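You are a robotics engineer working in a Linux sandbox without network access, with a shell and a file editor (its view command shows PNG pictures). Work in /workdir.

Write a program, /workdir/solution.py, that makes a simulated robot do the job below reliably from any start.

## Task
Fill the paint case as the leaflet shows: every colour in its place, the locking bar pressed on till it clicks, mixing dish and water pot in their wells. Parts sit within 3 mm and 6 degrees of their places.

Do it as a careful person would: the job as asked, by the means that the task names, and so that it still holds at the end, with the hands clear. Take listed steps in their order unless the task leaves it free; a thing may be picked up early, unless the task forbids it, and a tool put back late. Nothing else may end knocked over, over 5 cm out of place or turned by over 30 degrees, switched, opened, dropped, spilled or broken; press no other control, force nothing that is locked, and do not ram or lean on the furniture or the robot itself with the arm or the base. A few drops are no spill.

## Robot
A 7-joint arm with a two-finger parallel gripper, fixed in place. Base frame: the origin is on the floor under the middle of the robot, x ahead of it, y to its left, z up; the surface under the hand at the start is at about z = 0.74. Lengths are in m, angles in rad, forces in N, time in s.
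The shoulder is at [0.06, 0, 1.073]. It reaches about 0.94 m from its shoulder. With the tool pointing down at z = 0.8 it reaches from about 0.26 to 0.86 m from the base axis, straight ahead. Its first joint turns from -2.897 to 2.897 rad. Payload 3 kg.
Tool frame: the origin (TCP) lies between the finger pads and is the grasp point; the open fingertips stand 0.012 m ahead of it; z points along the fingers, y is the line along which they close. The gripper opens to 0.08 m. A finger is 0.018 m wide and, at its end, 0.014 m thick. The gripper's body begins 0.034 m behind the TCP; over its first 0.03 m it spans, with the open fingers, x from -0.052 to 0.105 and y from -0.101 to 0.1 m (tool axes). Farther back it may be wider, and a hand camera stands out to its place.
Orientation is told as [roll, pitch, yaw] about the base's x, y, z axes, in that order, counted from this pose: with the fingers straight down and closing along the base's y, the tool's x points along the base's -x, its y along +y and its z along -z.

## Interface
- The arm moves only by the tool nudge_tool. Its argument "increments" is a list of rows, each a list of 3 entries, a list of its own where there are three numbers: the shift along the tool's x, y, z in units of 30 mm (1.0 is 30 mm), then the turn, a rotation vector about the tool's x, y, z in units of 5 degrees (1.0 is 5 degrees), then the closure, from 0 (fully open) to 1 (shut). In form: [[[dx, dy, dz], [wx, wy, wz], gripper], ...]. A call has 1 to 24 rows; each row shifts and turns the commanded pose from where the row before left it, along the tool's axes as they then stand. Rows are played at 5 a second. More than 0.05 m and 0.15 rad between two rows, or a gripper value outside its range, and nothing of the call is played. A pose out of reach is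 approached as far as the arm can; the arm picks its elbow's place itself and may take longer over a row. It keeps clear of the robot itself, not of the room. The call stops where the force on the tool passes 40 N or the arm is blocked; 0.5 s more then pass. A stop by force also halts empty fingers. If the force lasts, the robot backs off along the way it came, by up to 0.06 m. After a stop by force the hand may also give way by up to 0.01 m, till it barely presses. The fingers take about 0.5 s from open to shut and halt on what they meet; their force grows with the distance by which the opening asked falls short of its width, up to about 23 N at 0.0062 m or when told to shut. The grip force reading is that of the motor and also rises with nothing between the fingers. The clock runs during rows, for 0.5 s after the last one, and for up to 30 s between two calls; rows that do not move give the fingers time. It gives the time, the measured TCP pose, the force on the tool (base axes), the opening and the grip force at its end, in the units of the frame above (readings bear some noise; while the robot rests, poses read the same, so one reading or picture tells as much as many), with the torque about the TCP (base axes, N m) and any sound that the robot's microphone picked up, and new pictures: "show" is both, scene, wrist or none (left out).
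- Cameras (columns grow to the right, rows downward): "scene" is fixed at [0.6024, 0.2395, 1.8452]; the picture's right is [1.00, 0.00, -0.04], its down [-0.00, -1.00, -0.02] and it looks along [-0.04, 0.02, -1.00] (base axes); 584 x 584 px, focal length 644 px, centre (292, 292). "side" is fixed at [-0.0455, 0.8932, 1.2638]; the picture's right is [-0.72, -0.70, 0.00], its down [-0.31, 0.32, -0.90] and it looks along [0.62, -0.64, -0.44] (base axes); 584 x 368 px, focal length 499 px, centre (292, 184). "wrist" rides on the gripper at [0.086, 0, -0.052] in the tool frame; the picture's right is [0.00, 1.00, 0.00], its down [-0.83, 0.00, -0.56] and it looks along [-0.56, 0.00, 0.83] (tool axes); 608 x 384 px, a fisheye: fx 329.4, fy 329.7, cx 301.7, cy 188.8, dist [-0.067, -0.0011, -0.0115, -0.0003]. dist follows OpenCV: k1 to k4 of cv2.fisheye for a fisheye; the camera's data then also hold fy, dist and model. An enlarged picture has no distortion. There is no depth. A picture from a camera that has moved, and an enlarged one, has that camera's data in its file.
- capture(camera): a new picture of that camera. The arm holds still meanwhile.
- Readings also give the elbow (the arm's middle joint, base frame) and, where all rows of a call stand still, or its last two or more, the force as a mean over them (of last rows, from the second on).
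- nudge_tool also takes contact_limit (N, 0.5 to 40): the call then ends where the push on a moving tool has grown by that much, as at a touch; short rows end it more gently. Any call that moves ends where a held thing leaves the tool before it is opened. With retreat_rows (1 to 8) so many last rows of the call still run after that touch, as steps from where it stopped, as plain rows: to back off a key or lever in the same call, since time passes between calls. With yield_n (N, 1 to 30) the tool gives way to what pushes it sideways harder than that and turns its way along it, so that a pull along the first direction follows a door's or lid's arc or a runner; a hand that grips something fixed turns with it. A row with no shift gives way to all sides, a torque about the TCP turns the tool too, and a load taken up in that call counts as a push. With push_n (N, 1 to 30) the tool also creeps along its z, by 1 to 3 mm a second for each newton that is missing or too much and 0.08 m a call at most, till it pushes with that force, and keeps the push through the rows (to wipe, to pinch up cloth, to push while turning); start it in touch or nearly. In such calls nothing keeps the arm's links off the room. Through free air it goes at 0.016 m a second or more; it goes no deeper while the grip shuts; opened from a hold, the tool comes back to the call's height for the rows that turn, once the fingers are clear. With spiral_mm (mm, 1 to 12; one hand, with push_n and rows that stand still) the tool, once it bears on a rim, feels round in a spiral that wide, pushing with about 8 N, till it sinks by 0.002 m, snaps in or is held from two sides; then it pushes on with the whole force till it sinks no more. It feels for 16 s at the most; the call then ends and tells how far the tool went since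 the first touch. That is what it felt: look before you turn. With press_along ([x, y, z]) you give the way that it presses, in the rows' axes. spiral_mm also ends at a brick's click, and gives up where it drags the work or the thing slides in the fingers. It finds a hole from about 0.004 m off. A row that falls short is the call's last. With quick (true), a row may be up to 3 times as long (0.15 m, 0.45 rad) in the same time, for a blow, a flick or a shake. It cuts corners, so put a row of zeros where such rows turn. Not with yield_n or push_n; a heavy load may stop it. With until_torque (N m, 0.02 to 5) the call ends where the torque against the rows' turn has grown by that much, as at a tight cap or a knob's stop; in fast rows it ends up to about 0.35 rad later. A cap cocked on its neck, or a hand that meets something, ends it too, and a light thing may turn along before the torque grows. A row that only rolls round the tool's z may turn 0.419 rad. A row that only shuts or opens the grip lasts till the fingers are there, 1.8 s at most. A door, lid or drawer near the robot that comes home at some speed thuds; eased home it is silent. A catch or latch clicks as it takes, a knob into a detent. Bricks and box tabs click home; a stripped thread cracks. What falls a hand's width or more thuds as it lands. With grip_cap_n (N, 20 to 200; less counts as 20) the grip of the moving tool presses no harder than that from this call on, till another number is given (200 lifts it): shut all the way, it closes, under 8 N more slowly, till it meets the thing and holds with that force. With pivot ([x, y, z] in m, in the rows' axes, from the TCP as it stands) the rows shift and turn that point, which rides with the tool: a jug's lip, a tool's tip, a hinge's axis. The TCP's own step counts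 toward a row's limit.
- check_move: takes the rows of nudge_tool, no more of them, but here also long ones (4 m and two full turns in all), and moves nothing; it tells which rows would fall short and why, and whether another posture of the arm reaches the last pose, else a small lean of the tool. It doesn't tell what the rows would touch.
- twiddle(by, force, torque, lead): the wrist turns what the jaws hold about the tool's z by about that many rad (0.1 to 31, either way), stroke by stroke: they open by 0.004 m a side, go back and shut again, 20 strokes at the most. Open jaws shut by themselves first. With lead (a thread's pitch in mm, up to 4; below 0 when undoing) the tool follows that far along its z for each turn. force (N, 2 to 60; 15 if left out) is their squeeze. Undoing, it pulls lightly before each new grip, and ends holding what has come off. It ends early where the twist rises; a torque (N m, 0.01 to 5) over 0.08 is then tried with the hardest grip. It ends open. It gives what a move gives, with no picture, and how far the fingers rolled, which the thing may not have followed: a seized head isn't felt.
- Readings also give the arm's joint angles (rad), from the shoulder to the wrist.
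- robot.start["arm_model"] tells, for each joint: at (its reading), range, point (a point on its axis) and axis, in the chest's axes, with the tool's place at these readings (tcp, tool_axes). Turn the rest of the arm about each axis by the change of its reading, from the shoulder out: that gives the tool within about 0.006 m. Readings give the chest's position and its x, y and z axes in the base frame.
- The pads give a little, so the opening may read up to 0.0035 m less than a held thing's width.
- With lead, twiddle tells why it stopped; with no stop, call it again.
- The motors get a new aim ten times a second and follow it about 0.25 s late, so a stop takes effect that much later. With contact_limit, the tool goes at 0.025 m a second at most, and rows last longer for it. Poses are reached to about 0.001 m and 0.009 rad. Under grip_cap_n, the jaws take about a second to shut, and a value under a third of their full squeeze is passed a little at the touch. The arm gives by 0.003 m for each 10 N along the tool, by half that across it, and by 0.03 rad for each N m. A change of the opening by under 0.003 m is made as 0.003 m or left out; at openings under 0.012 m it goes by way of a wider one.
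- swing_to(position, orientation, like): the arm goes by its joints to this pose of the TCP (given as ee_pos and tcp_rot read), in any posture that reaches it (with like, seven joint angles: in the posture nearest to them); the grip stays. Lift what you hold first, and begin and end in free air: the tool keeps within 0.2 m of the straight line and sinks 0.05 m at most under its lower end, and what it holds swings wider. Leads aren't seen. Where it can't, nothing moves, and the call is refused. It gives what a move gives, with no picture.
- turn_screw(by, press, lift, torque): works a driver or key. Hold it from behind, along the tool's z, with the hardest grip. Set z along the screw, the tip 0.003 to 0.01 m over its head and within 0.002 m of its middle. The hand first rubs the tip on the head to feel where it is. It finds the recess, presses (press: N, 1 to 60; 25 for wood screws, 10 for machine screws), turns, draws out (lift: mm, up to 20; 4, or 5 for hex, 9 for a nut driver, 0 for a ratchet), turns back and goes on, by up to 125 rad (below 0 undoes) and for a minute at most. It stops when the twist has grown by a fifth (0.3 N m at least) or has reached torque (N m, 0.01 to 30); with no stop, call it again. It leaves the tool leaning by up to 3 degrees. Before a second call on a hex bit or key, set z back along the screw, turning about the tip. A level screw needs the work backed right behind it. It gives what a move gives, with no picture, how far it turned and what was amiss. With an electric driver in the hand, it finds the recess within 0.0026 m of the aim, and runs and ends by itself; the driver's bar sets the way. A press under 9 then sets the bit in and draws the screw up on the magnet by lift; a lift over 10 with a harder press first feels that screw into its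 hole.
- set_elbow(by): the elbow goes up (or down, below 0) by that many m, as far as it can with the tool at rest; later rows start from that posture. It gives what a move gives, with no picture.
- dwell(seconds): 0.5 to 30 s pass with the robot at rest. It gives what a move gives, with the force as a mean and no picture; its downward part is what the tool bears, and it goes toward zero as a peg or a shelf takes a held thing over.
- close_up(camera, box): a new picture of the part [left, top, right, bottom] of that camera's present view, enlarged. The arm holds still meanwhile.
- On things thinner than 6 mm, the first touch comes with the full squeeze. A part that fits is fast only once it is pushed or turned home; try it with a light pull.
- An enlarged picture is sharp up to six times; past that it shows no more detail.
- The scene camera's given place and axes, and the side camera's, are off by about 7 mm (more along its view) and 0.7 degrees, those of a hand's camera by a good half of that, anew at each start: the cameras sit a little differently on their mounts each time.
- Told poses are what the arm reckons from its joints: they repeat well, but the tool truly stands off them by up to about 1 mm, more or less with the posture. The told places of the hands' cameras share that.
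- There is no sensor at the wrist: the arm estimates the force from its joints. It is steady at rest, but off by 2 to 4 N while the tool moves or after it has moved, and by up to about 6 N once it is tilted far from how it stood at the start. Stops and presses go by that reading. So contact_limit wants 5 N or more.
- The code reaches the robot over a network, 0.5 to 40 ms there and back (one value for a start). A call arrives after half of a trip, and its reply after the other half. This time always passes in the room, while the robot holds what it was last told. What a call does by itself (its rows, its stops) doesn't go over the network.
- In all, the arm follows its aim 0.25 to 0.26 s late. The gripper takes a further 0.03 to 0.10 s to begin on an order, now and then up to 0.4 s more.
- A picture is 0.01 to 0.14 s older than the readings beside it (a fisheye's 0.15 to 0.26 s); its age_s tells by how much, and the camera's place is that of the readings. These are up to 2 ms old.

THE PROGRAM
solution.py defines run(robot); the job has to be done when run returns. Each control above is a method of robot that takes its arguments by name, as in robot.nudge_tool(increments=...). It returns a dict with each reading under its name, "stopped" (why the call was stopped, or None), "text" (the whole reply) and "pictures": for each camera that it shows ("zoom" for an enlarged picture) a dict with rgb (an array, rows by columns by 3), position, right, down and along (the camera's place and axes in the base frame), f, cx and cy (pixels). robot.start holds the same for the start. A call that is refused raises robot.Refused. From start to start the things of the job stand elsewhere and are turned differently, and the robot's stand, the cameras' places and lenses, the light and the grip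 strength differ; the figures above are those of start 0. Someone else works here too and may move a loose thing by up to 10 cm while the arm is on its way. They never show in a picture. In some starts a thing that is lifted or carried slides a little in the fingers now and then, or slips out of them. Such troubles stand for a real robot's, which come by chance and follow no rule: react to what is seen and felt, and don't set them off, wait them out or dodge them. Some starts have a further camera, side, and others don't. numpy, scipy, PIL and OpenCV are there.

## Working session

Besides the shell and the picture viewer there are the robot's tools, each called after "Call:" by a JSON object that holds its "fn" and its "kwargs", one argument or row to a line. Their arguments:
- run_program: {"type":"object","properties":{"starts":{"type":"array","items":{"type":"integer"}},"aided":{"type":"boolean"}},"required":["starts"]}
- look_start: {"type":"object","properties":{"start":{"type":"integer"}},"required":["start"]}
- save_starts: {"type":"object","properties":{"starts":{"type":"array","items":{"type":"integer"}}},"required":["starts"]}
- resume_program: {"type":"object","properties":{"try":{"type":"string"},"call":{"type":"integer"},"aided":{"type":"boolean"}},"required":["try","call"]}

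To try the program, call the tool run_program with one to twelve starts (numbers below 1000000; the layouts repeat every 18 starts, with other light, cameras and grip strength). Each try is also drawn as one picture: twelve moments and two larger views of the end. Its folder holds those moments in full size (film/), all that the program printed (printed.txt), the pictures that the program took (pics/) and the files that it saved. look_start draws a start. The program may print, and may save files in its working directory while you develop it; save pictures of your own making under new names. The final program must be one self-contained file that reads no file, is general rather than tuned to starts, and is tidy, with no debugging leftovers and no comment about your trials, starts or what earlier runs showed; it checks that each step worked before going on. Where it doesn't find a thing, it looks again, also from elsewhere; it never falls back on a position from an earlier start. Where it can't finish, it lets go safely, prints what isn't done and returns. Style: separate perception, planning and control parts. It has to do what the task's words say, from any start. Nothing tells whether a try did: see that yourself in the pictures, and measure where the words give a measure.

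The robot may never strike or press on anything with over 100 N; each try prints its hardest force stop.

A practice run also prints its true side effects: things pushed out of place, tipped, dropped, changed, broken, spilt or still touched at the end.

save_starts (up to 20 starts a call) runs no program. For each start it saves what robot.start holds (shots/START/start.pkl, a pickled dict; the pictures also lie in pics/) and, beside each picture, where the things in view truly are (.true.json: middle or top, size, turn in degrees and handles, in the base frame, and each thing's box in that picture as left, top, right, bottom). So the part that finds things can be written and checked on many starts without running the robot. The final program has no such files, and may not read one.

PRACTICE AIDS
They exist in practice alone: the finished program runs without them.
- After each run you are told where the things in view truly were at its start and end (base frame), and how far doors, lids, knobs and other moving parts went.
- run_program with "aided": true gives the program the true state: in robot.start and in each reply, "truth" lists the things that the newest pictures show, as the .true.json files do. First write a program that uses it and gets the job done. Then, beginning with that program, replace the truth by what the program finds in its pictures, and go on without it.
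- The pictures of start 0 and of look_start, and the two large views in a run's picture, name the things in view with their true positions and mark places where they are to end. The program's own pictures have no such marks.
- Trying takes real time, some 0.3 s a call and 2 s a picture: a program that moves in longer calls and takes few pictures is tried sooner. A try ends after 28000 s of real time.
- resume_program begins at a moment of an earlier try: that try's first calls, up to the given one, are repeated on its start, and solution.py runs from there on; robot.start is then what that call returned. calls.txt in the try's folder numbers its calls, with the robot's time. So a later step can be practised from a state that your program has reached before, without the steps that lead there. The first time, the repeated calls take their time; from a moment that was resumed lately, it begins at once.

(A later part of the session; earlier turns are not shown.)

```bash
cd /workdir; wc -l src/*; cat src/1_geometry.py src/2_set.py
```

```text
  155 src/1_geometry.py
  172 src/2_set.py
  353 src/3_perception.py
  156 src/4_world.py
  232 src/5_planning.py
  155 src/6_control.py
  356 src/7_job.py
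   82 src/8_dev.py
 1661 total
"""Fill the paint case as its leaflet shows.

The program repeats one cycle until every part is seated: survey the table, take the next part of
the leaflet, measure it in the hand, seat it and check it.

Parts of this file: geometry, the set, perception, planning, control, the job.
Lengths are in m, angles in rad, forces in N. Poses are 4 x 4 matrices, in the base frame unless
they are named otherwise.
"""
import itertools
from collections import Counter
from contextlib import suppress
from dataclasses import dataclass

import cv2
import numpy as np
from scipy.spatial import cKDTree
from scipy.spatial.transform import Rotation
from scipy.stats import theilslopes

MM = 1e-3
DEG = np.pi / 180
AXES = np.eye(3)
ORIGIN, UP = np.zeros(3), AXES[2]
inv = np.linalg.inv


# ======================================================================================
# Geometry
# ======================================================================================

def pose(position=(0, 0, 0), yaw=0.0, pitch=0.0, roll=0.0):
    frame = np.eye(4)
    frame[:3, :3] = Rotation.from_euler('xyz', [roll, pitch, yaw]).as_matrix()
    frame[:3, 3] = position
    return frame


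def twist(steps):
    """Poses from rows of a shift and a rotation vector."""
    steps = np.asarray(steps, float)
    frames = np.broadcast_to(np.eye(4), steps.shape[:-1] + (4, 4)).copy()
    frames[..., :3, :3] = Rotation.from_rotvec(steps[..., 3:]).as_matrix()
    frames[..., :3, 3] = steps[..., :3]
    return frames


def step_between(start, end):
    """The shift and rotation vector, in the axes of start, that lead to end."""
    change = inv(start) @ end
    return np.r_[change[:3, 3], Rotation.from_matrix(change[:3, :3]).as_rotvec()]


def gap(first, second):
    """The distance and the angle between two poses."""
    return np.linalg.norm(step_between(first, second).reshape(2, 3), axis=1)


def rotate(frames, vectors):
    return vectors @ frames[..., :3, :3].swapaxes(-1, -2)


def apply(frames, points):
    return rotate(frames, points) + frames[..., None, :3, 3]


def raised(frame, height):
    return pose(UP * height) @ frame


def heading(frame):
    return np.arctan2(frame[1, 0], frame[0, 0])


def tilt(frame):
    return np.arccos(np.clip(frame[2, 2], -1, 1))


def wrap(angle):
    return (angle + np.pi) % (2 * np.pi) - np.pi


def dot(first, second):
    return np.einsum('...i,...i->...', first, second)


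def unit(vectors):
    return vectors / np.sqrt(dot(vectors, vectors) + 1e-18)[..., None]


def grid(xs, ys, zs):
    return np.array(list(itertools.product(xs, ys, zs)), float)


def doubt_of(shift, height=0.0, turn=0.0, lean=0.0):
    """How far a pose may be off, in mm and degrees, as standard deviations along its own axes."""
    return np.r_[np.array([shift, shift, height]) * MM, np.array([lean, lean, turn]) * DEG] + 1e-6


class Solid:
    """A union of boxes, for telling what hides or touches what."""

    def __init__(self, frames=(), halves=()):
        self.frames = np.reshape(frames, (-1, 4, 4))
        self.halves = np.reshape(halves, (-1, 3))

    @staticmethod
    def box(centre, size, yaw=0.0):
        return Solid(pose(centre, yaw), np.divide(size, 2))

    @staticmethod
    def drum(centre, diameter, height):
        size = diameter, diameter * np.tan(np.pi / 8), height
        return sum((Solid.box(centre, size, k * np.pi / 4) for k in range(4)), Solid())

    def __add__(self, other):
        return Solid(np.r_[self.frames, other.frames], np.r_[self.halves, other.halves])

    def at(self, frame):
        return Solid(frame @ self.frames, self.halves)

    def grown(self, margin):
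        return Solid(self.frames, self.halves + margin)

    def near(self, point, radius):
        keep = self._distances(np.reshape(point, (1, 3)))[:, 0] < radius
        return Solid(self.frames[keep], self.halves[keep])

    def _local(self, points):
        return (points - self.frames[:, None, :3, 3]) @ self.frames[:, :3, :3]

    def _distances(self, points):
        beyond = np.abs(self._local(points)) - self.halves[:, None]
        outside = np.maximum(beyond, 0)
        return np.sqrt(dot(outside, outside)) + np.minimum(beyond.max(-1), 0)

    def distance(self, points):
        """The distance of each point from the solid, negative inside."""
        return self._distances(points).min(0, initial=1.0)

    def hides(self, eye, points):
        """Whether the solid stands between the eye and each point."""
        start = self._local(eye[None])
        way = self._local(points) - start + 1e-12
        low, high = (-self.halves[:, None] - start) / way, (self.halves[:, None] - start) / way
        enter, leave = np.minimum(low, high).max(-1), np.maximum(low, high).min(-1)
        return (np.maximum(enter, 0) < np.minimum(leave, 1)).any(0)

    def skin(self, spacing):
        """Points spread over the surfaces of the boxes."""
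        clouds = []
        for frame, half in zip(self.frames, self.halves):
            cube = grid(*(np.linspace(-1, 1, int(2 * h / spacing) + 2) for h in half))
            clouds.append(apply(frame, cube[np.abs(cube).max(1) == 1] * half))
        return np.vstack(clouds)


# ======================================================================================
# The set: shapes, colours and the leaflet's order
# ======================================================================================

def edge(point, tangent, face, other_face, radius=0.0, crease=1.0):
    """A spot on an edge between two faces; crease is its weight while both faces are in view."""
    return np.r_[point, tangent, face, other_face, radius, crease]


def spread(length, spacing):
    count = max(2, round(length / spacing))
    return ((np.arange(count) + 0.5) / count - 0.5) * (length - 2 * MM)


def rectangle_edges(centre, size, spacing, outward=1, face=UP, radius=0.0, crease=1.0):
    """The rim of a level face: outward is 1 round a block and -1 round a well."""
    return [edge(centre - face * radius + AXES[k] * along
                 + AXES[1 - k] * side * (size[1 - k] / 2 - radius),
                 AXES[k], face, AXES[1 - k] * side * outward, radius, crease)
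            for k in range(2) for side in (-1, 1) for along in spread(size[k], spacing)]


def box_edges(centre, size, spacing, radius=0.0):
    """A block whose edges are rounded to this radius."""
    half = size / 2
    uprights = [edge(centre + (half - radius) * [a, b, 0] + UP * z, UP, AXES[0] * a, AXES[1] * b,
                     radius, 0)
                for a in (-1, 1) for b in (-1, 1) for z in np.array([-0.3, 0.2, 0.6]) * half[2]]
    top = rectangle_edges(centre + UP * half, size, spacing, 1, UP, radius, 0.15)
    base = rectangle_edges(centre - UP * half, size, spacing, 1, -UP, radius, 0)
    return top + uprights + base


def spoke(angle):
    return np.array([np.cos(angle), np.sin(angle), 0])


def circle_edges(centre, diameter, outward, face=UP, crease=1.0):
    return [edge(centre + spoke(a) * diameter / 2, np.cross(UP, spoke(a)), face,
                 spoke(a) * outward, 0, crease) for a in np.arange(0, 360, 10) * DEG]


def cone_edges(top, foot, height):
    slope = (top - foot) / 2 / height
    return [edge(spoke(a) * ((top + foot) / 4 + slope * z) + UP * z, unit(UP + spoke(a) * slope),
                 spoke(a - 5 * DEG) - UP * slope, spoke(a + 5 * DEG) - UP * slope, 0, 0)
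            for a in np.arange(0, 360, 10) * DEG for z in spread(height, 6 * MM)]


@dataclass(eq=False)
class Shape:
    size: np.ndarray
    solid: Solid
    edges: np.ndarray
    turns: int                  # how many turns about its z leave it looking the same
    bright_top: bool = False    # at every edge the top face is the brighter side

    @property
    def doubt(self):
        """How far a first guess at its pose may be off; small things may lie aslant."""
        return doubt_of(3, 3, 5, 10) if self.size.max() < 40 * MM else doubt_of(4, 2, 2, 1.5)


def mm(*values):
    return np.array(values) * MM


def pan_shape():
    """The paint stands a little proud of the pan's body."""
    size, body = mm(34, 26, 16), (mm(0, 0, -0.5), mm(34, 26, 15))
    return Shape(size, Solid.box(ORIGIN, size), np.array(box_edges(*body, *mm(4, 1.25))), 2)


def dish_shape():
    """The dish stands on a foot that is hidden under its body."""
    size, body = mm(130.8, 50.3, 17), (mm(0, 0, 1.5), mm(130.8, 50.3, 14.3))
    return Shape(size, Solid.box(ORIGIN, size), np.array(box_edges(*body, *mm(8, 1.65))), 2)


def bar_shape():
    strip, handle = (mm(0, 0, -6.8), mm(274, 32.1, 8.4)), (mm(0, 0, 3.5), mm(80, 12.3, 15))
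    edges = box_edges(*strip, 12 * MM) + box_edges(*handle, *mm(8, 2))
    return Shape(mm(274, 32, 22), Solid.box(*strip) + Solid.box(*handle), np.array(edges), 2)


def pot_shape():
    edges = (circle_edges(mm(0, 0, 24.3), 50.5 * MM, 1, crease=0.3)
             + circle_edges(mm(0, 0, -25), 44.8 * MM, 1, -UP) + cone_edges(*mm(51.2, 44.8, 50)))
    solid = Solid.drum(mm(0, 0, 12.5), *mm(50, 25)) + Solid.drum(mm(0, 0, -12.5), *mm(46, 25))
    return Shape(mm(50, 50, 50), solid, np.array(edges), 24)


def tray_shape():
    board, rail = mm(230, 300, 6), Solid.box(mm(0, 150, 8), mm(234, 10, 22))
    edges = rectangle_edges(mm(0, 0, 3), board, 10 * MM)
    return Shape(board, Solid.box(ORIGIN, board) + rail, np.array(edges), 2)


# The case's frame lies in the middle of its top, x along the rows of wells, y toward the dish.
CASE_SIZE = mm(280, 180, 13)
WELL_DEPTH = 7 * MM
PAN_WELLS = [mm(x, y, 0) for y in (-11, -61) for x in range(-100, 101, 40)]
DISH_WELL, POT_WELL, STUD_ROW = mm(-45, 53, 0), mm(90, 53, 0), mm(0, -36, 0)


def case_shape():
    edges = rectangle_edges(ORIGIN, CASE_SIZE, 8 * MM)
    edges += rectangle_edges(DISH_WELL, mm(131.5, 51.4), 8 * MM, -1)
    edges += circle_edges(POT_WELL, 46.4 * MM, -1)
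    for well in PAN_WELLS:
        edges += rectangle_edges(well, mm(35.1, 27.1), 6 * MM, -1)
    solid = Solid.box(-UP * CASE_SIZE / 2, CASE_SIZE)
    for x in (-130, 0, 130):
        solid += Solid.box(STUD_ROW + mm(x, 0, 8), mm(10, 10, 16))
    return Shape(CASE_SIZE, solid, np.array(edges), 1, bright_top=True)


PAN, DISH, BAR, POT = pan_shape(), dish_shape(), bar_shape(), pot_shape()
TRAY, CASE = tray_shape(), case_shape()

# Colours under a light in which the table shows as TABLE_COLOUR. The pans are in the leaflet's
# order: the row next to the dish from left to right, then the outer row.
PAN_COLOURS = {
    'white': (243, 246, 245), 'yellow': (255, 219, 59), 'orange': (250, 133, 56),
    'red': (217, 69, 62), 'pink': (246, 146, 187), 'purple': (118, 75, 165),
    'blue': (59, 98, 203), 'teal': (53, 162, 171), 'green': (78, 159, 68),
    'brown': (126, 86, 62), 'grey': (153, 158, 166), 'black': (63, 64, 66)}
TABLE_COLOUR, TRAY_COLOUR, PAPER_COLOUR = (150, 165, 162), (120, 91, 69), (240, 243, 243)


@dataclass(eq=False)
class Thing:
    name: str
    shape: Shape
    colours: list = None
    seat: np.ndarray = None     # where it belongs, in the case's frame
    pose: np.ndarray = None     # None while it is not known

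    @property
    def position(self):
        return self.pose[:3, 3]

    @property
    def solid(self):
        return Solid() if self.pose is None else self.shape.solid.at(self.pose)


def leaflet_parts():
    """All parts, in the order in which they are put in."""
    def in_well(shape, well):
        return pose(well + UP * (shape.size[2] / 2 - WELL_DEPTH))

    pans = [Thing(name + ' pan', PAN, [colour], in_well(PAN, well))
            for (name, colour), well in zip(PAN_COLOURS.items(), PAN_WELLS)]
    return pans + [
        Thing('locking bar', BAR, [(73, 77, 83)], pose(STUD_ROW + mm(0, 0, 20))),
        Thing('mixing dish', DISH, [(243, 246, 245), (186, 188, 185)], in_well(DISH, DISH_WELL)),
        Thing('water pot', POT, [(46, 70, 94), (95, 135, 175)], in_well(POT, POT_WELL))]


FINGERTIP = 13 * MM
HAND_BODY = Solid.box(mm(26.5, 0, -79), mm(157, 202, 90))


def fingers(opening):
    """Both fingers in the tool's frame; they slant outward behind the pads."""
    pieces = [(18, 0, 14, -2, 13), (18, 0, 20, -12, -2), (20, 4, 28, -22, -12), (24, 8, 36, -34, -22)]
    return sum((Solid.box(mm(0, side * (inner + outer) / 2, (back + front) / 2)
                          + AXES[1] * side * opening / 2, mm(width, outer - inner, front - back))
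                for width, inner, outer, back, front in pieces for side in (-1, 1)), Solid())
```

```bash
cd /workdir; cat src/3_perception.py
```

```text
# ======================================================================================
# Perception
# ======================================================================================

TONE_AXES = np.array([[0.2, 0.2, 0.2], [0.71, 0, -0.71], [-0.41, 0.82, -0.41]], np.float32)
DARK = 12       # added to all colour values, so that grain in dark parts counts for less
FAINTEST_EDGE = 0.025
LIKELY = 0.55   # the least support at which a fitted pose is believed
SURE = 0.72     # the same for the case, whose wells repeat


def tones(rgb):
    """Lightness and two hue values on a log scale, where a change of light only adds a constant."""
    return np.log(np.asarray(rgb, np.float32) + DARK) @ TONE_AXES.T


def sample(image, pixels):
    flat = pixels.reshape(-1, 2).astype(np.float32)
    table = np.pad(flat, ((0, -len(flat) % 512 or 512), (0, 0))).reshape(-1, 512, 2)
    values = cv2.remap(image, table, None, cv2.INTER_LINEAR, borderMode=cv2.BORDER_REPLICATE)
    return values.reshape(-1, 3)[:len(flat)].reshape(pixels.shape[:-1] + (3,))


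def told_frame(picture):
    axes = np.array([picture['right'], picture['down'], picture['along']]).T
    frame = pose(picture['position'])
    frame[:3, :3] = Rotation.from_matrix(axes).as_matrix()
    return frame


class Camera:
    """What is known of how a camera truly sits, relative to its told place."""

    def __init__(self, name, shift, turn):
        self.name = name
        self.doubt = np.repeat([shift, turn], 3)
        self.correction = np.eye(4)


class View:
    """A picture without distortion; hand is the part of the robot that may be in the way."""

    def __init__(self, camera, picture, hand=Solid()):
        self.camera, self.hand = camera, hand
        self.told = told_frame(picture)
        self.focal = picture['f']
        self.centre = np.array([picture['cx'], picture['cy']]) - 0.5
        self.rgb = cv2.GaussianBlur(picture['rgb'].astype(np.float32), (0, 0), 0.7)
        self.tones = tones(self.rgb)
        self.light = np.ones(3)

    @property
    def frame(self):
        return self.told @ self.camera.correction

    def project(self, points):
        frame = self.frame
        local = (points - frame[:3, 3]) @ frame[:3, :3]
        return self.focal * local[..., :2] / np.maximum(local[..., 2:], MM) + self.centre

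    def frames(self, pixels, margin=3):
        return ((pixels > margin) & (pixels < np.array(self.rgb.shape[1::-1]) - 1 - margin)).all(-1)

    def shows(self, points, blockers=Solid()):
        shown = self.frames(self.project(points))
        shown[shown] = ~(blockers + self.hand).hides(self.frame[:3, 3], points[shown])
        return shown

    def colours_at(self, points, blockers=Solid()):
        return sample(self.rgb, self.project(points[self.shows(points, blockers)]))

    def gauge_light(self, table_points):
        """Take the gain of each colour channel from spots of bare table."""
        colours = self.colours_at(table_points)
        if len(colours):
            self.light = np.median(colours, 0) / TABLE_COLOUR


# ---------------------------------------------------------------------- fitting edges

def outline(shape, frames, view):
    """The shape's edge spots at these poses: points, directions across the edge, weights."""
    points = apply(frames, shape.edges[:, 0:3])
    tangent, face, other = (rotate(frames, shape.edges[:, k:k + 3]) for k in (3, 6, 9))
    radius, crease = shape.edges[:, 12:13], shape.edges[:, 13]
    ray = points - view.frame[:3, 3]
    facing = (dot(face, ray) < 0).astype(int) + (dot(other, ray) < 0)
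    across = unit(np.cross(tangent, ray))
    across *= np.sign(dot(across, face + other))[..., None]
    points = points + radius * np.where((facing == 1)[..., None], across, unit(face + other))
    if shape.bright_top:
        across *= -np.sign(dot(across, other))[..., None]
    return points, tangent, across, np.choose(facing, [0, 1, crease])


def contrast(shape, difference):
    if shape.bright_top:
        return np.maximum(difference[..., 0], 0)
    return np.sqrt(dot(difference, difference))


def rough_scores(shape, frames, views, blur):
    """How well each pose puts its edges within blur of changes in colour."""
    total = weight = 1e-9
    for view in views:
        points, _, across, weights = outline(shape, frames, view)
        outer, inner = view.project(points + across * blur), view.project(points - across * blur)
        step = contrast(shape, sample(view.tones, outer) - sample(view.tones, inner))
        weights = weights * view.frames(outer)
        total = total + (weights * step / (step + 0.15)).sum(-1)
        weight = weight + weights.sum(-1)
    return total / weight


def search(shape, guess, views, doubt):
    """Narrow a cloud of poses round the guess down to the one that suits the pictures."""
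    random = np.random.default_rng(0)
    best, mean, deviation = np.zeros(6), np.zeros(6), np.array(doubt)
    for blur in mm(2.5, 1.8, 1.3, 1.0, 0.7):
        steps = np.vstack([best, mean + deviation * random.standard_normal((300, 6))])
        scores = rough_scores(shape, guess @ twist(steps), views, blur)
        scores -= 0.002 * ((steps / doubt) ** 2).sum(1)
        elite = steps[np.argsort(-scores)[:25]]
        best, mean, deviation = elite[0], elite.mean(0), 1.2 * elite.std(0)
    return guess @ twist(best)


@dataclass
class Matches:
    """Edge spots of a model and the picture's edges next to them."""
    points: np.ndarray
    across: np.ndarray
    offsets: np.ndarray     # from the spot to the picture's edge, along across
    pixel: np.ndarray       # the size of a pixel there
    trust: np.ndarray       # 0 to 1: how clear the picture's edge is
    weights: np.ndarray

    def slopes(self, frame):
        """How the spots move across their edges with a step in this frame."""
        turning = np.cross(self.points - frame[:3, 3], self.across)
        return np.c_[self.across @ frame[:3, :3], turning @ frame[:3, :3]]

    def tolerance(self):
        return np.maximum(1.2 * self.pixel, 0.4 * MM)

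    def support(self):
        """The share of the spots that lie on an edge of the picture."""
        on_edge = self.trust * np.exp(-0.5 * (self.offsets / self.tolerance()) ** 2)
        return (self.weights * on_edge).sum() / max(self.weights.sum(), 8)


def match(shape, frame, view, blockers, reach):
    """Look for the picture's edge within reach of each edge spot that is in sight."""
    points, tangent, across, weights = outline(shape, frame, view)
    keep = weights > 0
    keep[keep] = view.shows(points[keep], blockers + shape.solid.at(frame).grown(-2.2 * MM))
    points, tangent, across, weights = points[keep], tangent[keep], across[keep], weights[keep]

    pixels = view.project(points)
    along = unit(view.project(points + tangent * 1e-4) - pixels)
    normal = along[:, ::-1] * [-1, 1]
    scale = dot(view.project(points + across * 1e-4) - pixels, normal) / 1e-4
    normal, pixel = normal * np.sign(scale)[:, None], 1 / np.maximum(np.abs(scale), 1)

    stride = np.maximum(reach / pixel, 3) / 10
    ticks = np.arange(-12, 13)
    lines = pixels[:, None] + (stride[:, None] * ticks)[..., None] * normal[:, None]
    profile = np.mean([sample(view.rgb, lines + k * along[:, None]) for k in (-2, 0, 2)], 0)
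    profile = profile / (profile.mean(1, keepdims=True) + DARK) @ TONE_AXES.T
    step = contrast(shape, profile[:, 4:] + profile[:, 3:-1] - profile[:, 1:-3] - profile[:, :-4]) / 2
    crest = (step[:, 1:-1] >= step[:, :-2]) & (step[:, 1:-1] > step[:, 2:])
    peak = 1 + np.argmax(crest * step[:, 1:-1] * np.exp(-(ticks[3:-3] / 10) ** 2), axis=1)
    before, top, after = (step[np.arange(len(peak)), peak + k] for k in (-1, 0, 1))
    fraction = np.clip(0.5 * (after - before) / np.maximum(2 * top - before - after, 1e-9), -1, 1)
    trust = crest.any(1) * top ** 4 / (top ** 4 + FAINTEST_EDGE ** 4)
    return Matches(points, across, (peak - 10 + fraction) * stride * pixel, pixel, trust, weights)


def robust_step(slopes, matches, reach, doubt, drift):
    """The step that brings the spots onto their edges, held back by a prior of this doubt."""
    offsets = np.concatenate([m.offsets for m in matches])
    noise = np.concatenate([np.maximum(0.5 * m.tolerance(), reach / 5) for m in matches])
    weights = np.concatenate([m.weights * m.trust for m in matches]) / noise ** 2
    step = np.zeros(len(doubt))
    for softness in (4, 2, 1, 1):
        misfit = (offsets - slopes @ step) / (softness * noise)
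        weighted = slopes.T * (weights / (1 + misfit ** 2))
        step = np.linalg.solve(weighted @ slopes + np.diag(doubt ** -2),
                               weighted @ offsets - drift / doubt ** 2)
    return step


def support(shape, frame, views, blockers):
    matches = [match(shape, frame, view, blockers, MM) for view in views]
    return np.average([m.support() for m in matches], weights=[m.weights.sum() + 1e-9 for m in matches])


def by_support(fit):
    return fit[1]


def refine(shape, guess, views, blockers, doubt, reaches=mm(2, 1.5, 1, 1)):
    """Fit the pose to the pictures' edges. Gives the pose and its support."""
    frame = guess
    for reach in reaches:
        matches = [match(shape, frame, view, blockers, reach) for view in views]
        slopes = np.vstack([m.slopes(frame) for m in matches])
        frame = frame @ twist(robust_step(slopes, matches, reach, doubt, step_between(guess, frame)))
    return frame, support(shape, frame, views, blockers)


def fit_held(shape, tool, hold, view, square):
    """Fit a held part, which may have slid or swung between the pads. Gives pose and support.

    Edges behind the part can mislead, so a slide is believed only if it fits clearly better.
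    """
    fits = []
    for slide, handicap in ((0.7, 0), (2.5, 0.15), (6, 0.2)):
        swing = 1 + 2 * slide * PAN.size[0] / shape.size.max()
        in_tool = np.array([mm(slide, 1, slide), np.array([1 if square else 8, swing, 1]) * DEG])
        doubt = np.sqrt(in_tool ** 2 @ hold[:3, :3] ** 2).ravel()
        guess = search(shape, tool @ hold, [view], doubt) if handicap else tool @ hold
        frame, backing = refine(shape, guess, [view], Solid(), doubt, mm(1.3, 1, 1, 1))
        fits.append((frame, backing - handicap))
    return max(fits, key=by_support)


def reconcile(camera, views, sightings):
    """Shift the camera on its mount so that the poses seen in the views agree. Gives that pose."""
    terms = [np.c_[AXES, -view.frame[:3, :3]] for view in views] + [np.c_[0 * AXES, 0.2 * AXES]]
    places = [frame[:3, 3] for frame in sightings] + [ORIGIN]
    position, shift = np.linalg.lstsq(np.vstack(terms), np.concatenate(places))[0].reshape(2, 3)
    camera.correction = camera.correction @ pose(shift)
    return pose(position, heading(sightings[0]))


def calibrate(camera, case, views, blockers, case_doubt):
    """Fit the camera's mount and the case's pose together. Gives the pose and the worst support."""
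    frame = case
    doubt = np.r_[case_doubt, camera.doubt]
    for reach in mm(6, 4, 3, 2, 1.5, 1, 1):
        matches = [match(CASE, frame, view, blockers, reach) for view in views]
        slopes = np.vstack([np.c_[m.slopes(frame), -m.slopes(v.frame)] for m, v in zip(matches, views)])
        drift = np.r_[step_between(case, frame), step_between(np.eye(4), camera.correction)]
        step = robust_step(slopes, matches, reach, doubt, drift)
        frame, camera.correction = frame @ twist(step[:6]), camera.correction @ twist(step[6:])
    return frame, min(support(CASE, frame, [view], blockers) for view in views)


# ---------------------------------------------------------------------- finding things

class Chart:
    """A level patch of the scene as seen from straight above, pieced together from views."""

    def __init__(self, views, frame, half_size, cell):
        self.frame, self.cell = frame, cell
        self.local = self.cells(half_size)
        self.points = apply(frame, self.local.reshape(-1, 3)).reshape(self.local.shape)
        self.layers = []
        self.seen = np.zeros(self.local.shape[:2], bool)
        for view in sorted(views, key=lambda view: -view.focal):
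            cells = view.shows(self.points.reshape(-1, 3)).reshape(self.seen.shape) & ~self.seen
            self.layers.append((cells, sample(view.rgb, view.project(self.points[cells])), view.light))
            self.seen |= cells

    def image(self, measure):
        """A map of measure(colours, light)."""
        image = np.zeros(self.seen.shape, np.float32)
        for cells, colours, light in self.layers:
            image[cells] = measure(colours, light)
        return image

    def likeness(self, colours):
        return self.image(lambda rgb, light: likeness(rgb, colours, light))

    def cells(self, half_size):
        xs, ys = (np.arange(-n, n + 1) * self.cell for n in np.ceil(np.divide(half_size, self.cell)))
        return np.stack(np.meshgrid(xs, ys, [0.0]), -1)[:, :, 0]

    def stencils(self, shape, yaws):
        """For each yaw, the cells round the shape's middle, in the shape's own frame."""
        cells = self.cells([np.hypot(*shape.size[:2]) / 2 + 10 * MM] * 2)
        return [cells @ pose(yaw=yaw)[:3, :3] for yaw in yaws]

    def peaks(self, scores, yaws, apart, count):
        """The best places in score maps, one map for each yaw, as (score, pose)."""
        best, which = np.max(scores, 0), np.argmax(scores, 0)
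        for _ in range(count):
            cell = np.unravel_index(best.argmax(), best.shape)
            yield float(best[cell]), self.frame @ pose(self.local[cell], yaws[which[cell]])
            best[np.linalg.norm(self.local - self.local[cell], axis=-1) < apart] = -1


def beyond_rectangle(cells, centre, size):
    return (np.abs(cells - centre)[..., :2] - size[:2] / 2).max(-1)


def find_case(view, frame, half_size):
    """Look round the frame for a bright block with twelve darker wells. Gives pose and support."""
    chart = Chart([view], frame, half_size, 4 * MM)
    lightness = chart.image(lambda rgb, _: tones(rgb)[:, 0])
    lightness[~chart.seen] = np.median(lightness[chart.seen])
    yaws, scores = np.arange(0, 360, 4) * DEG, []
    for cells in chart.stencils(CASE, yaws):
        beyond = beyond_rectangle(cells, 0, CASE_SIZE)
        wells = np.min([beyond_rectangle(cells, well, PAN.size) for well in PAN_WELLS], 0) < 0
        top, wells, ring = (cv2.filter2D(lightness, -1, area / area.sum())
                            for area in ((beyond < 0) & ~wells, wells, (beyond > 0) & (beyond < 12 * MM)))
        scores.append(np.minimum(top - wells, top - ring))

    def best_fit(guesses):
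        fits = [refine(CASE, guess, [view], Solid(), doubt_of(10, 3, 5), mm(8, 6, 4, 3, 2))
                for guess in guesses]
        return max(fits, key=by_support)

    rough, _ = best_fit(guess for _, guess in chart.peaks(scores, yaws, 20 * MM, 6))
    # The wells repeat along the rows, so a fit that is shifted that way can look good too.
    return best_fit(rough @ pose(mm(x, 0, 0)) for x in range(-48, 49, 8))


def likeness(rgb, colours, light):
    """0 to 1: how much each pixel looks like one of the colours, and not like table or tray.

    Gloss and overexposure wash a colour out, so its strength may vary more than its hue.
    """
    seen = tones(rgb)

    def fit(colour):
        hue = tones(colour)[1:]
        strength, (cos, sin) = np.linalg.norm(hue), unit(hue + 1e-6)
        axes = np.array([[1, 0, 0], [0, cos, sin], [0, -sin, cos]])
        spreads = [0.16, 0.03 + 0.3 * strength ** 2, 0.03 + 0.07 * strength]
        miss = (seen - tones(np.minimum(colour * light, 255))) @ axes.T / spreads
        return np.exp(-0.5 * dot(miss, miss))

    own = np.max([fit(colour) for colour in colours], 0)
    rivals = [fit(colour) for colour in (TABLE_COLOUR, TRAY_COLOUR) if colour not in colours]
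    return own ** 2 / (own ** 2 + np.max(rivals, 0) ** 2 + 0.02)


def blob_candidates(chart, shape, image, count):
    """Places where the image is high within the shape's footprint and low round it."""
    yaws = np.arange(0, 360 / shape.turns, 15 if shape.size.max() < 0.1 else 4) * DEG
    scores = []
    for cells in chart.stencils(shape, yaws):
        beyond = beyond_rectangle(cells, 0, shape.size)
        if shape is POT:
            beyond = np.linalg.norm(cells, axis=-1) - shape.size[0] / 2
        inside, ring = beyond < 0, (beyond > 2 * MM) & (beyond < 10 * MM)
        scores.append(cv2.filter2D(image, -1, inside / inside.sum() - 0.7 * ring / ring.sum()))
    return list(chart.peaks(scores, yaws, shape.size[1], count))
```

```bash
cd /workdir; cat src/4_world.py src/5_planning.py
```

```text
# ---------------------------------------------------------------------- the world model

WORK_AREA = (0.56, 0.36)    # half sizes, round the case, of the patch that is searched


class World:
    """What is known of the things on the table."""

    def __init__(self):
        self.case = Thing('case', CASE)
        self.trays = [Thing('tray', TRAY, [TRAY_COLOUR]) for _ in range(2)]
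        self.parts = leaflet_parts()
        self.leaflet = Solid()
        self.seated = set()
        self.bare_table = np.empty((0, 3))
        self.table = None   # its height

    def seat(self, part):
        return self.case.pose @ part.seat

    def move_case(self, frame):
        self.case.pose = frame
        for part in self.seated:
            part.pose = self.seat(part)

    def follow_case(self, view):
        """Fit the case to a survey, searching for it if it has been moved. Gives whether it is seen."""
        guess = pose([*self.case.position[:2], self.table + CASE_SIZE[2]], heading(self.case.pose))
        frame, backing = refine(CASE, guess, [view], self.blockers(self.case), doubt_of(3, 0, 2), mm(5, 3, 2))
        if backing < 0.8:
            frame, backing = max((frame, backing), find_case(view, guess, (0.35, 0.35)), key=by_support)
        if backing > LIKELY:
            self.move_case(pose([*frame[:2, 3], guess[2, 3]], heading(frame)))
        return backing > LIKELY

    def solid(self, *left_out):
        """All that the hand could run into."""
        table = Solid.box([0, 0, self.table - 0.05], [4, 4, 0.1])
        things = [self.case] + self.trays + self.parts
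        return sum((thing.solid for thing in things if thing not in left_out), table + self.leaflet)

    def blockers(self, *left_out):
        """All that could hide an edge, with margins that keep edges on a support in sight."""
        supports = [thing.solid.grown(-MM) for thing in [self.case] + self.trays if thing not in left_out]
        parts = [part.solid.grown(0.7 * MM) for part in self.parts if part not in left_out]
        return sum(supports + parts, Solid())

    def ground(self, position):
        """The height of the table, tray, case or well floor under a position."""
        wells = apply(self.case.pose, np.array(PAN_WELLS + [DISH_WELL, POT_WELL]))
        if np.linalg.norm((wells - position)[:, :2], axis=1).min() < 3 * MM:
            return self.table + CASE_SIZE[2] - WELL_DEPTH
        for thing in [self.case] + self.trays:
            if thing.pose is not None:
                if beyond_rectangle(apply(inv(thing.pose), position[None]), 0, thing.shape.size)[0] < 0:
                    return self.table + thing.shape.size[2]
        return self.table

    def laid_flat(self, shape, frame, ground):
        return pose([*frame[:2, 3], ground + shape.size[2] / 2], heading(frame))

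    def fit(self, thing, guess, views):
        """The pose of a loose thing near the guess, and its support. Lying flat is preferred."""
        shape, doubt = thing.shape, thing.shape.doubt
        blockers = self.blockers(thing).near(guess[:3, 3], shape.size[0] / 2 + 0.1)
        free, free_support = refine(shape, search(shape, guess, views, doubt), views, blockers, doubt)
        ground = self.table if shape is TRAY else self.ground(free[:3, 3])
        flat, flat_support = refine(shape, self.laid_flat(shape, free, ground), views, blockers,
                                    doubt_of(3, 0, 5), mm(3, 2, 1.5, 1, 1))
        corners = apply(flat, grid((-0.5, 0.5), (-0.5, 0.5), [0]) * shape.size)
        favour = 0.2 if all(self.ground(corner) == ground for corner in corners) else 0.04
        return (flat, flat_support) if flat_support + favour > free_support else (free, free_support)

    def colour_match(self, thing, frame, views):
        points = apply(frame, grid(np.linspace(-0.35, 0.35, 6), (-0.25, 0, 0.25), [0.25]) * thing.shape.size)
        blockers = self.blockers(thing, self.case)
        values = np.concatenate([likeness(view.colours_at(points, blockers), thing.colours, view.light)
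                                 for view in views])
        return values.mean() if len(values) else 0.0

    def still_there(self, thing, views):
        """Check a thing against a survey, and follow it if it has shifted a little."""
        views = sharpest(views, thing.position)
        frame, backing = refine(thing.shape, thing.pose, views, self.blockers(thing), doubt_of(2, 0, 4))
        colour = self.colour_match(thing, frame, views)
        if thing in self.seated:
            return colour > 0.3
        thing.pose = frame
        return backing > LIKELY and colour > 0.3

    def find(self, thing, views):
        """Search the whole work area for a thing."""
        shape = thing.shape
        height = self.table + (3 * MM if shape is TRAY else 12 * MM + shape.size[2] / 2)
        frame = pose([*self.case.position[:2], height], heading(self.case.pose))
        chart = Chart(views, frame, WORK_AREA, 4 * MM if shape is TRAY else 2 * MM)
        image = chart.likeness(thing.colours)
        for other in self.trays if shape is TRAY else self.parts:
            if other.pose is not None:
                local = apply(inv(other.pose), chart.points)
                image[beyond_rectangle(local, 0, other.shape.size) < 0] = 0
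        found = []
        for strength, guess in blob_candidates(chart, shape, image, 3):
            if strength > 0.12:
                near = sharpest(views, guess[:3, 3])
                ground = self.table if shape is TRAY else self.ground(guess[:3, 3])
                frame, backing = self.fit(thing, self.laid_flat(shape, guess, ground), near)
                colour = self.colour_match(thing, frame, near)
                if backing > LIKELY and colour > 0.3:
                    found.append((backing + strength + colour, frame))
        thing.pose = max(found, key=lambda entry: entry[0])[1] if found else None
        if shape is TRAY and found and thing.pose[:3, 1] @ self.case.pose[:3, 1] < 0:
            thing.pose = thing.pose @ pose(yaw=np.pi)

    def chart_table(self, view):
        """Note where the table is bare, and where the leaflet stands behind the case."""
        frame = raised(self.case.pose, -CASE_SIZE[2])
        view.gauge_light(apply(frame, grid(np.linspace(-0.13, 0.13, 14), mm(-130, -110, 110, 130), [0])))
        chart = Chart([view], frame, WORK_AREA, 4 * MM)
        bare = chart.likeness([TABLE_COLOUR]) > 0.3
        self.bare_table = chart.points[cv2.blur(bare.astype(np.float32), (15, 15)) > 0.9]

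        paper = (chart.likeness([PAPER_COLOUR]) > 0.3) & (chart.local[..., 1] > 0.13)
        paper = cv2.morphologyEx(paper.astype(np.uint8), cv2.MORPH_CLOSE, np.ones((3, 3)))
        count, labels, stats, _ = cv2.connectedComponentsWithStats(paper)
        if count > 1 and stats[1:, cv2.CC_STAT_WIDTH].max() * chart.cell > 0.2:
            sheet = labels == 1 + stats[1:, cv2.CC_STAT_WIDTH].argmax()
            columns = np.flatnonzero(sheet.any(0))
            x, y, _ = chart.local[sheet.argmax(0)[columns], columns].T
            slope, offset, _, _ = theilslopes(y, x, method='joint')
            foot = chart.frame @ pose([x.mean(), offset + slope * x.mean(), 0], np.arctan(slope), 0, -20 * DEG)
            self.leaflet = Solid.box([0, 0.05, 0.15], [max(np.ptp(x), 0.46), 0.1, 0.32]).at(foot)

    def update(self, views):
        """Bring trays and parts up to date with views of the whole table."""
        for view in views:
            view.gauge_light(self.bare_table)
        things = self.trays + sorted(self.parts, key=lambda part: -part.shape.size.prod())
        for thing in things:
            if thing.pose is not None and not self.still_there(thing, views):
                thing.pose = None
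                self.seated.discard(thing)
        for thing in things:
            if thing.pose is None:
                self.find(thing, views)


def sharpest(views, position):
    """The most enlarged view that has the position well inside it, as a list of one."""
    def merit(view):
        pixel = view.project(position)
        return bool(view.frames(pixel, 45)), round(view.focal / 700), -np.abs(pixel - len(view.rgb) / 2).max()

    return [max(views, key=merit)]


# ======================================================================================
# Planning
# ======================================================================================

SHOULDER = np.array([0.06, 0, 1.073])
FLANGE = 0.207                  # from the wrist to the TCP, along the tool
FINGERS_DOWN = pose(pitch=np.pi)
WRIST_TURNS = (-1.9, 3.5)       # the range of the tool's yaw, counted from the arm's bearing
BODY_SKIN = HAND_BODY.skin(14 * MM)
RELEASE_GAP = 4 * MM


def tool_pose(position, yaw, lean=0.0, roll=0.0):
    """A positive lean raises the camera's side of the hand."""
    return pose(position, yaw, lean, roll) @ FINGERS_DOWN


def bearing(position):
    return np.arctan2(position[1], position[0] - SHOULDER[0])


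def attitude(tool):
    """Yaw, lean and roll of the tool; the yaw is on the branch that the wrist can turn through."""
    roll, lean, yaw = Rotation.from_matrix((tool @ FINGERS_DOWN)[:3, :3]).as_euler('xyz')
    middle = bearing(tool[:3, 3]) + np.mean(WRIST_TURNS)
    return np.array([middle + wrap(yaw - middle), lean, roll])


def reachable(tool, slack=0.0):
    flange = tool[:3, 3] - FLANGE * tool[:3, 2] - SHOULDER
    axial = flange @ tool[:3, 2]
    stretch = np.hypot(np.sqrt(flange @ flange - axial ** 2) - 0.088, axial)
    turn = attitude(tool)[0] - bearing(tool[:3, 3])
    return (stretch < 0.702 + slack and np.hypot(*tool[:2, 3]) > 0.3
            and WRIST_TURNS[0] - 10 * slack < turn < WRIST_TURNS[1] + 10 * slack)


def between(start, end, shift, turn):
    """Poses on the straight way from start to end, at most this shift and turn apart."""
    places, angles = (start[:3, 3], end[:3, 3]), (attitude(start), attitude(end))
    count = int(max(np.linalg.norm(places[1] - places[0]) / shift,
                    np.abs(angles[1] - angles[0]).sum() / turn)) + 1
    return [tool_pose(places[0] + (places[1] - places[0]) * t, *angles[0] + (angles[1] - angles[0]) * t)
            for t in np.arange(1, count + 1) / count]


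def hand_skin(opening):
    return np.vstack([fingers(opening).skin(5 * MM), BODY_SKIN])


def clearance(obstacles, frame, skin):
    return obstacles.near(frame[:3, 3], 0.22).distance(apply(frame, skin)).min()


def turned(frame, shape):
    """All poses in which the shape looks as it does at this one."""
    return [frame @ pose(yaw=2 * np.pi * k / shape.turns) for k in range(shape.turns)]


@dataclass
class Grip:
    """A way to take a shape."""
    axis: int           # the axis of the shape along which the fingers close
    width: float
    tips: tuple         # heights of the fingertips over the shape's middle, the best one first
    shifts: tuple       # offsets along the other axis
    seats: bool = True  # whether the fingers have room at the seat


GRIPS = {
    PAN: [Grip(1, 26 * MM, mm(0, -3.5, 3), mm(0, -4, 4, -8, 8)),
          Grip(0, 34 * MM, mm(-3.5, 0), mm(0, -4, 4), seats=False)],
    BAR: [Grip(1, 12 * MM, mm(-1), mm(0, -15, 15, -28, 28))],
    DISH: [Grip(1, 50 * MM, mm(0, -3.5, 2), mm(0, -15, 15, -30, 30))],
    POT: [Grip(1, 50 * MM, mm(3, 10), mm(0))]}


@dataclass
class Grasp:
    part: Thing
    grip: Grip
    frame: np.ndarray   # the part's pose, turned so that the grip's axis lies along the tool's y
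    tool: np.ndarray
    opening: float
    direct: bool        # whether the part can go to its seat in this grasp

    def hold(self):
        """The part's pose in the tool's frame, once the pads have centred and squared it."""
        hold = inv(self.tool) @ self.frame
        square, _ = Rotation.align_vectors([AXES[1]], [hold[:3, self.grip.axis]])
        hold[:3, :3] = square.as_matrix() @ hold[:3, :3]
        hold[1, 3] = 0
        return hold


def grasp_options(part):
    """(cost, grip, frame, tool) for all ways to take a part where it lies."""
    for grip in GRIPS[part.shape]:
        for frame in turned(part.pose, part.shape):
            closing = frame[:3, grip.axis]
            yaw = np.arctan2(-closing[0], closing[1])
            for lean, roll, shift, tip in itertools.product(
                    np.array([0, 7, 14, 21, 28, 35, 40, -7]) * DEG, np.array([0, -7, 7]) * DEG,
                    grip.shifts, grip.tips):
                tool = tool_pose(frame[:3, 3] + spoke(yaw) * shift, yaw, lean, roll)
                tool[:2, 3] -= 9 * MM * tool[:2, 2]
                tool[2, 3] += tip + FINGERTIP * np.cos(lean) + 9 * MM * abs(np.sin(lean))
                askew = np.arccos(min(tool[:3, 1] @ closing, 1))
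                cost = (abs(lean) / 0.25 + askew / 0.07 + abs(roll) / 0.3 + 0.3 * list(grip.tips).index(tip) ** 3
                        + (abs(shift) / (0.12 * part.shape.size[0])) ** 1.5)
                yield cost, grip, frame, tool


def plan_grasp(world, part, now, to_seat=True):
    """The best grasp of a part with the tool at now, or None. Direct ones are preferred."""
    obstacles = world.solid(part).near(part.position, 0.3)
    corners = grid(*[(-0.5, 0.5)] * 3) * part.shape.size
    yaw_now = attitude(now)[0]
    options = [(cost + 0.15 * abs(attitude(tool)[0] - yaw_now), grip, frame, tool)
               for cost, grip, frame, tool in grasp_options(part)
               if reachable(tool) and reachable(raised(tool, 0.04))]
    best, lowest = None, np.inf
    for cost, grip, frame, tool in sorted(options, key=lambda option: option[0]):
        if cost >= lowest:
            break
        span = np.ptp(rotate(frame, corners) @ tool[:3, 1]) - part.shape.size[grip.axis] + grip.width
        for side_gap, extra in ((6 * MM, 0), (3 * MM, 0.5)):
            grasp = Grasp(part, grip, frame, tool, span + 2 * side_gap, False)
            room = clearance(obstacles, tool, hand_skin(grasp.opening))
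            total = cost + extra + max(0, 3.4 * MM - room) / MM
            if room < MM or total >= lowest or clearance(part.solid, tool, BODY_SKIN) < 3 * MM:
                continue
            if to_seat:
                square = grip.seats and tool[:3, 1] @ frame[:3, grip.axis] > np.cos(8 * DEG)
                grasp.direct = square and plan_seating(world, part, grasp.hold(), grip, tool) is not None
                total += 0 if grasp.direct else 3
            if total < lowest:
                best, lowest = grasp, total
    return best


def plan_seating(world, part, hold, grip, now):
    """The tool's pose that seats the held part, or None if the hand has no room for it."""
    obstacles, skin = world.solid(part), hand_skin(grip.width + 2 * RELEASE_GAP)
    if part.shape is BAR and abs(inv(hold)[0, 3]) > 18 * MM:
        return None
    tools = [seat @ inv(hold) for seat in turned(world.seat(part), part.shape)]
    for tool in sorted(tools, key=lambda tool: abs(attitude(tool)[0] - attitude(now)[0])):
        if reachable(tool) and tilt(tool @ FINGERS_DOWN) < (15 if part.shape is BAR else 30) * DEG:
            for short in mm(0, 1, 2):
                if clearance(obstacles, raised(tool, short), skin) > 0.3 * MM:
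                    return tool if part.shape is BAR else raised(tool, short)
    return None


def plan_set_down(world, part, hold, grip, now):
    """The tool's pose that stands the held part on free table before the case, or None."""
    obstacles, skin = world.solid(part), hand_skin(grip.width + 2 * RELEASE_GAP)
    others = sum((thing.solid for thing in [world.case] + world.trays + world.parts if thing is not part),
                 world.leaflet)
    body = part.shape.solid.skin(8 * MM)
    bare = cKDTree(world.bare_table[:, :2])
    spots = sorted(grid(np.arange(-0.3, 0.31, 0.02), np.arange(-0.32, -0.1, 0.02), [0]),
                   key=lambda spot: np.hypot(spot[0], 2 * (spot[1] + 0.15)))
    _, lean, roll = attitude(now)
    level = inv(hold)
    slopes = [attitude(level)[1:] * share + np.array([lean, roll]) * (1 - share) for share in (1, 0.5, 0)]
    yaws = [heading(seat @ level @ FINGERS_DOWN) for seat in turned(world.seat(part), part.shape)]
    yaws.sort(key=lambda yaw: abs(attitude(tool_pose(world.case.position, yaw))[0] - attitude(now)[0]))
    for short, slope, spot in itertools.product(mm(0, 5), slopes, apply(world.case.pose, np.array(spots))):
        for yaw in yaws[:4]:
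            tool = tool_pose(np.zeros(3), yaw, *slope)
            points = apply(tool @ hold, body)
            shift = np.r_[spot[:2] - (tool @ hold)[:2, 3], world.table + short - points[:, 2].min()]
            tool, points = pose(shift) @ tool, points + shift
            if (reachable(tool) and bare.query(points[:, :2])[0].max() < 25 * MM
                    and others.distance(points).min() > 35 * MM and clearance(obstacles, tool, skin) > MM):
                return tool
    return None


def in_line(first, second):
    """Whether one pose lies almost straight over the other."""
    return np.hypot(*(first - second)[:2, 3]) < 5 * MM and gap(first, second)[1] < 5 * DEG


def plan_route(world, start, goal, skin, lift, *held):
    """Waypoints up from start, across, and down to goal, no higher than the way needs, or None."""
    if in_line(start, goal):
        return [goal]
    obstacles = world.solid(*held)
    front = apply(world.case.pose, mm(0, -120, 0)[None])[0]
    for extra in mm(0, 12, 25, 45, 80, 140):
        first, last = (raised(end, max(0, world.table + lift + extra - end[2, 3])) for end in (start, goal))
        middle = np.r_[front[:2], min(first[2, 3], last[2, 3])]
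        for turning_place in (None, last[:3, 3], first[:3, 3], middle):
            turn = [] if turning_place is None else [tool_pose(turning_place, *attitude(end))
                                                     for end in (start, goal)]
            way = [first, *turn, last]
            steps = [step for a, b in zip(way, way[1:]) for step in between(a, b, 0.02, 0.12)]
            if (all(reachable(step, 5 * MM) for step in steps)
                    and all(clearance(obstacles, step, skin) > 7 * MM for step in steps)):
                return way + [goal]
    return None


def in_the_way(world, part):
    """The loose parts that lie where a part, or the hand that seats it, has to go."""
    grip = GRIPS[part.shape][0]
    tool = world.seat(part) @ tool_pose(UP * (grip.tips[0] + FINGERTIP), 0)
    space = np.vstack([apply(world.seat(part), part.shape.solid.skin(6 * MM)),
                       apply(tool, hand_skin(grip.width + 2 * RELEASE_GAP))])
    return [other for other in world.parts
            if other is not part and other not in world.seated and other.solid.distance(space).min() < 2 * MM]


def plan_step(world, part, now):
    """The grasp that brings the job on: of the part itself, or of a part that is in its way."""
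    blocking = in_the_way(world, part)
    grasp = None if blocking else plan_grasp(world, part, now)
    if grasp:
        return grasp
    loose = [other for other in world.parts
             if other is not part and other.pose is not None and other not in world.seated]
    crowding = sorted((other.solid.distance(part.position[None])[0], k) for k, other in enumerate(loose))
    for other in blocking + [loose[k] for distance, k in crowding if distance < 0.1]:
        grasp = plan_grasp(world, other, now, to_seat=False)
        if grasp:
            return grasp
    return None
```

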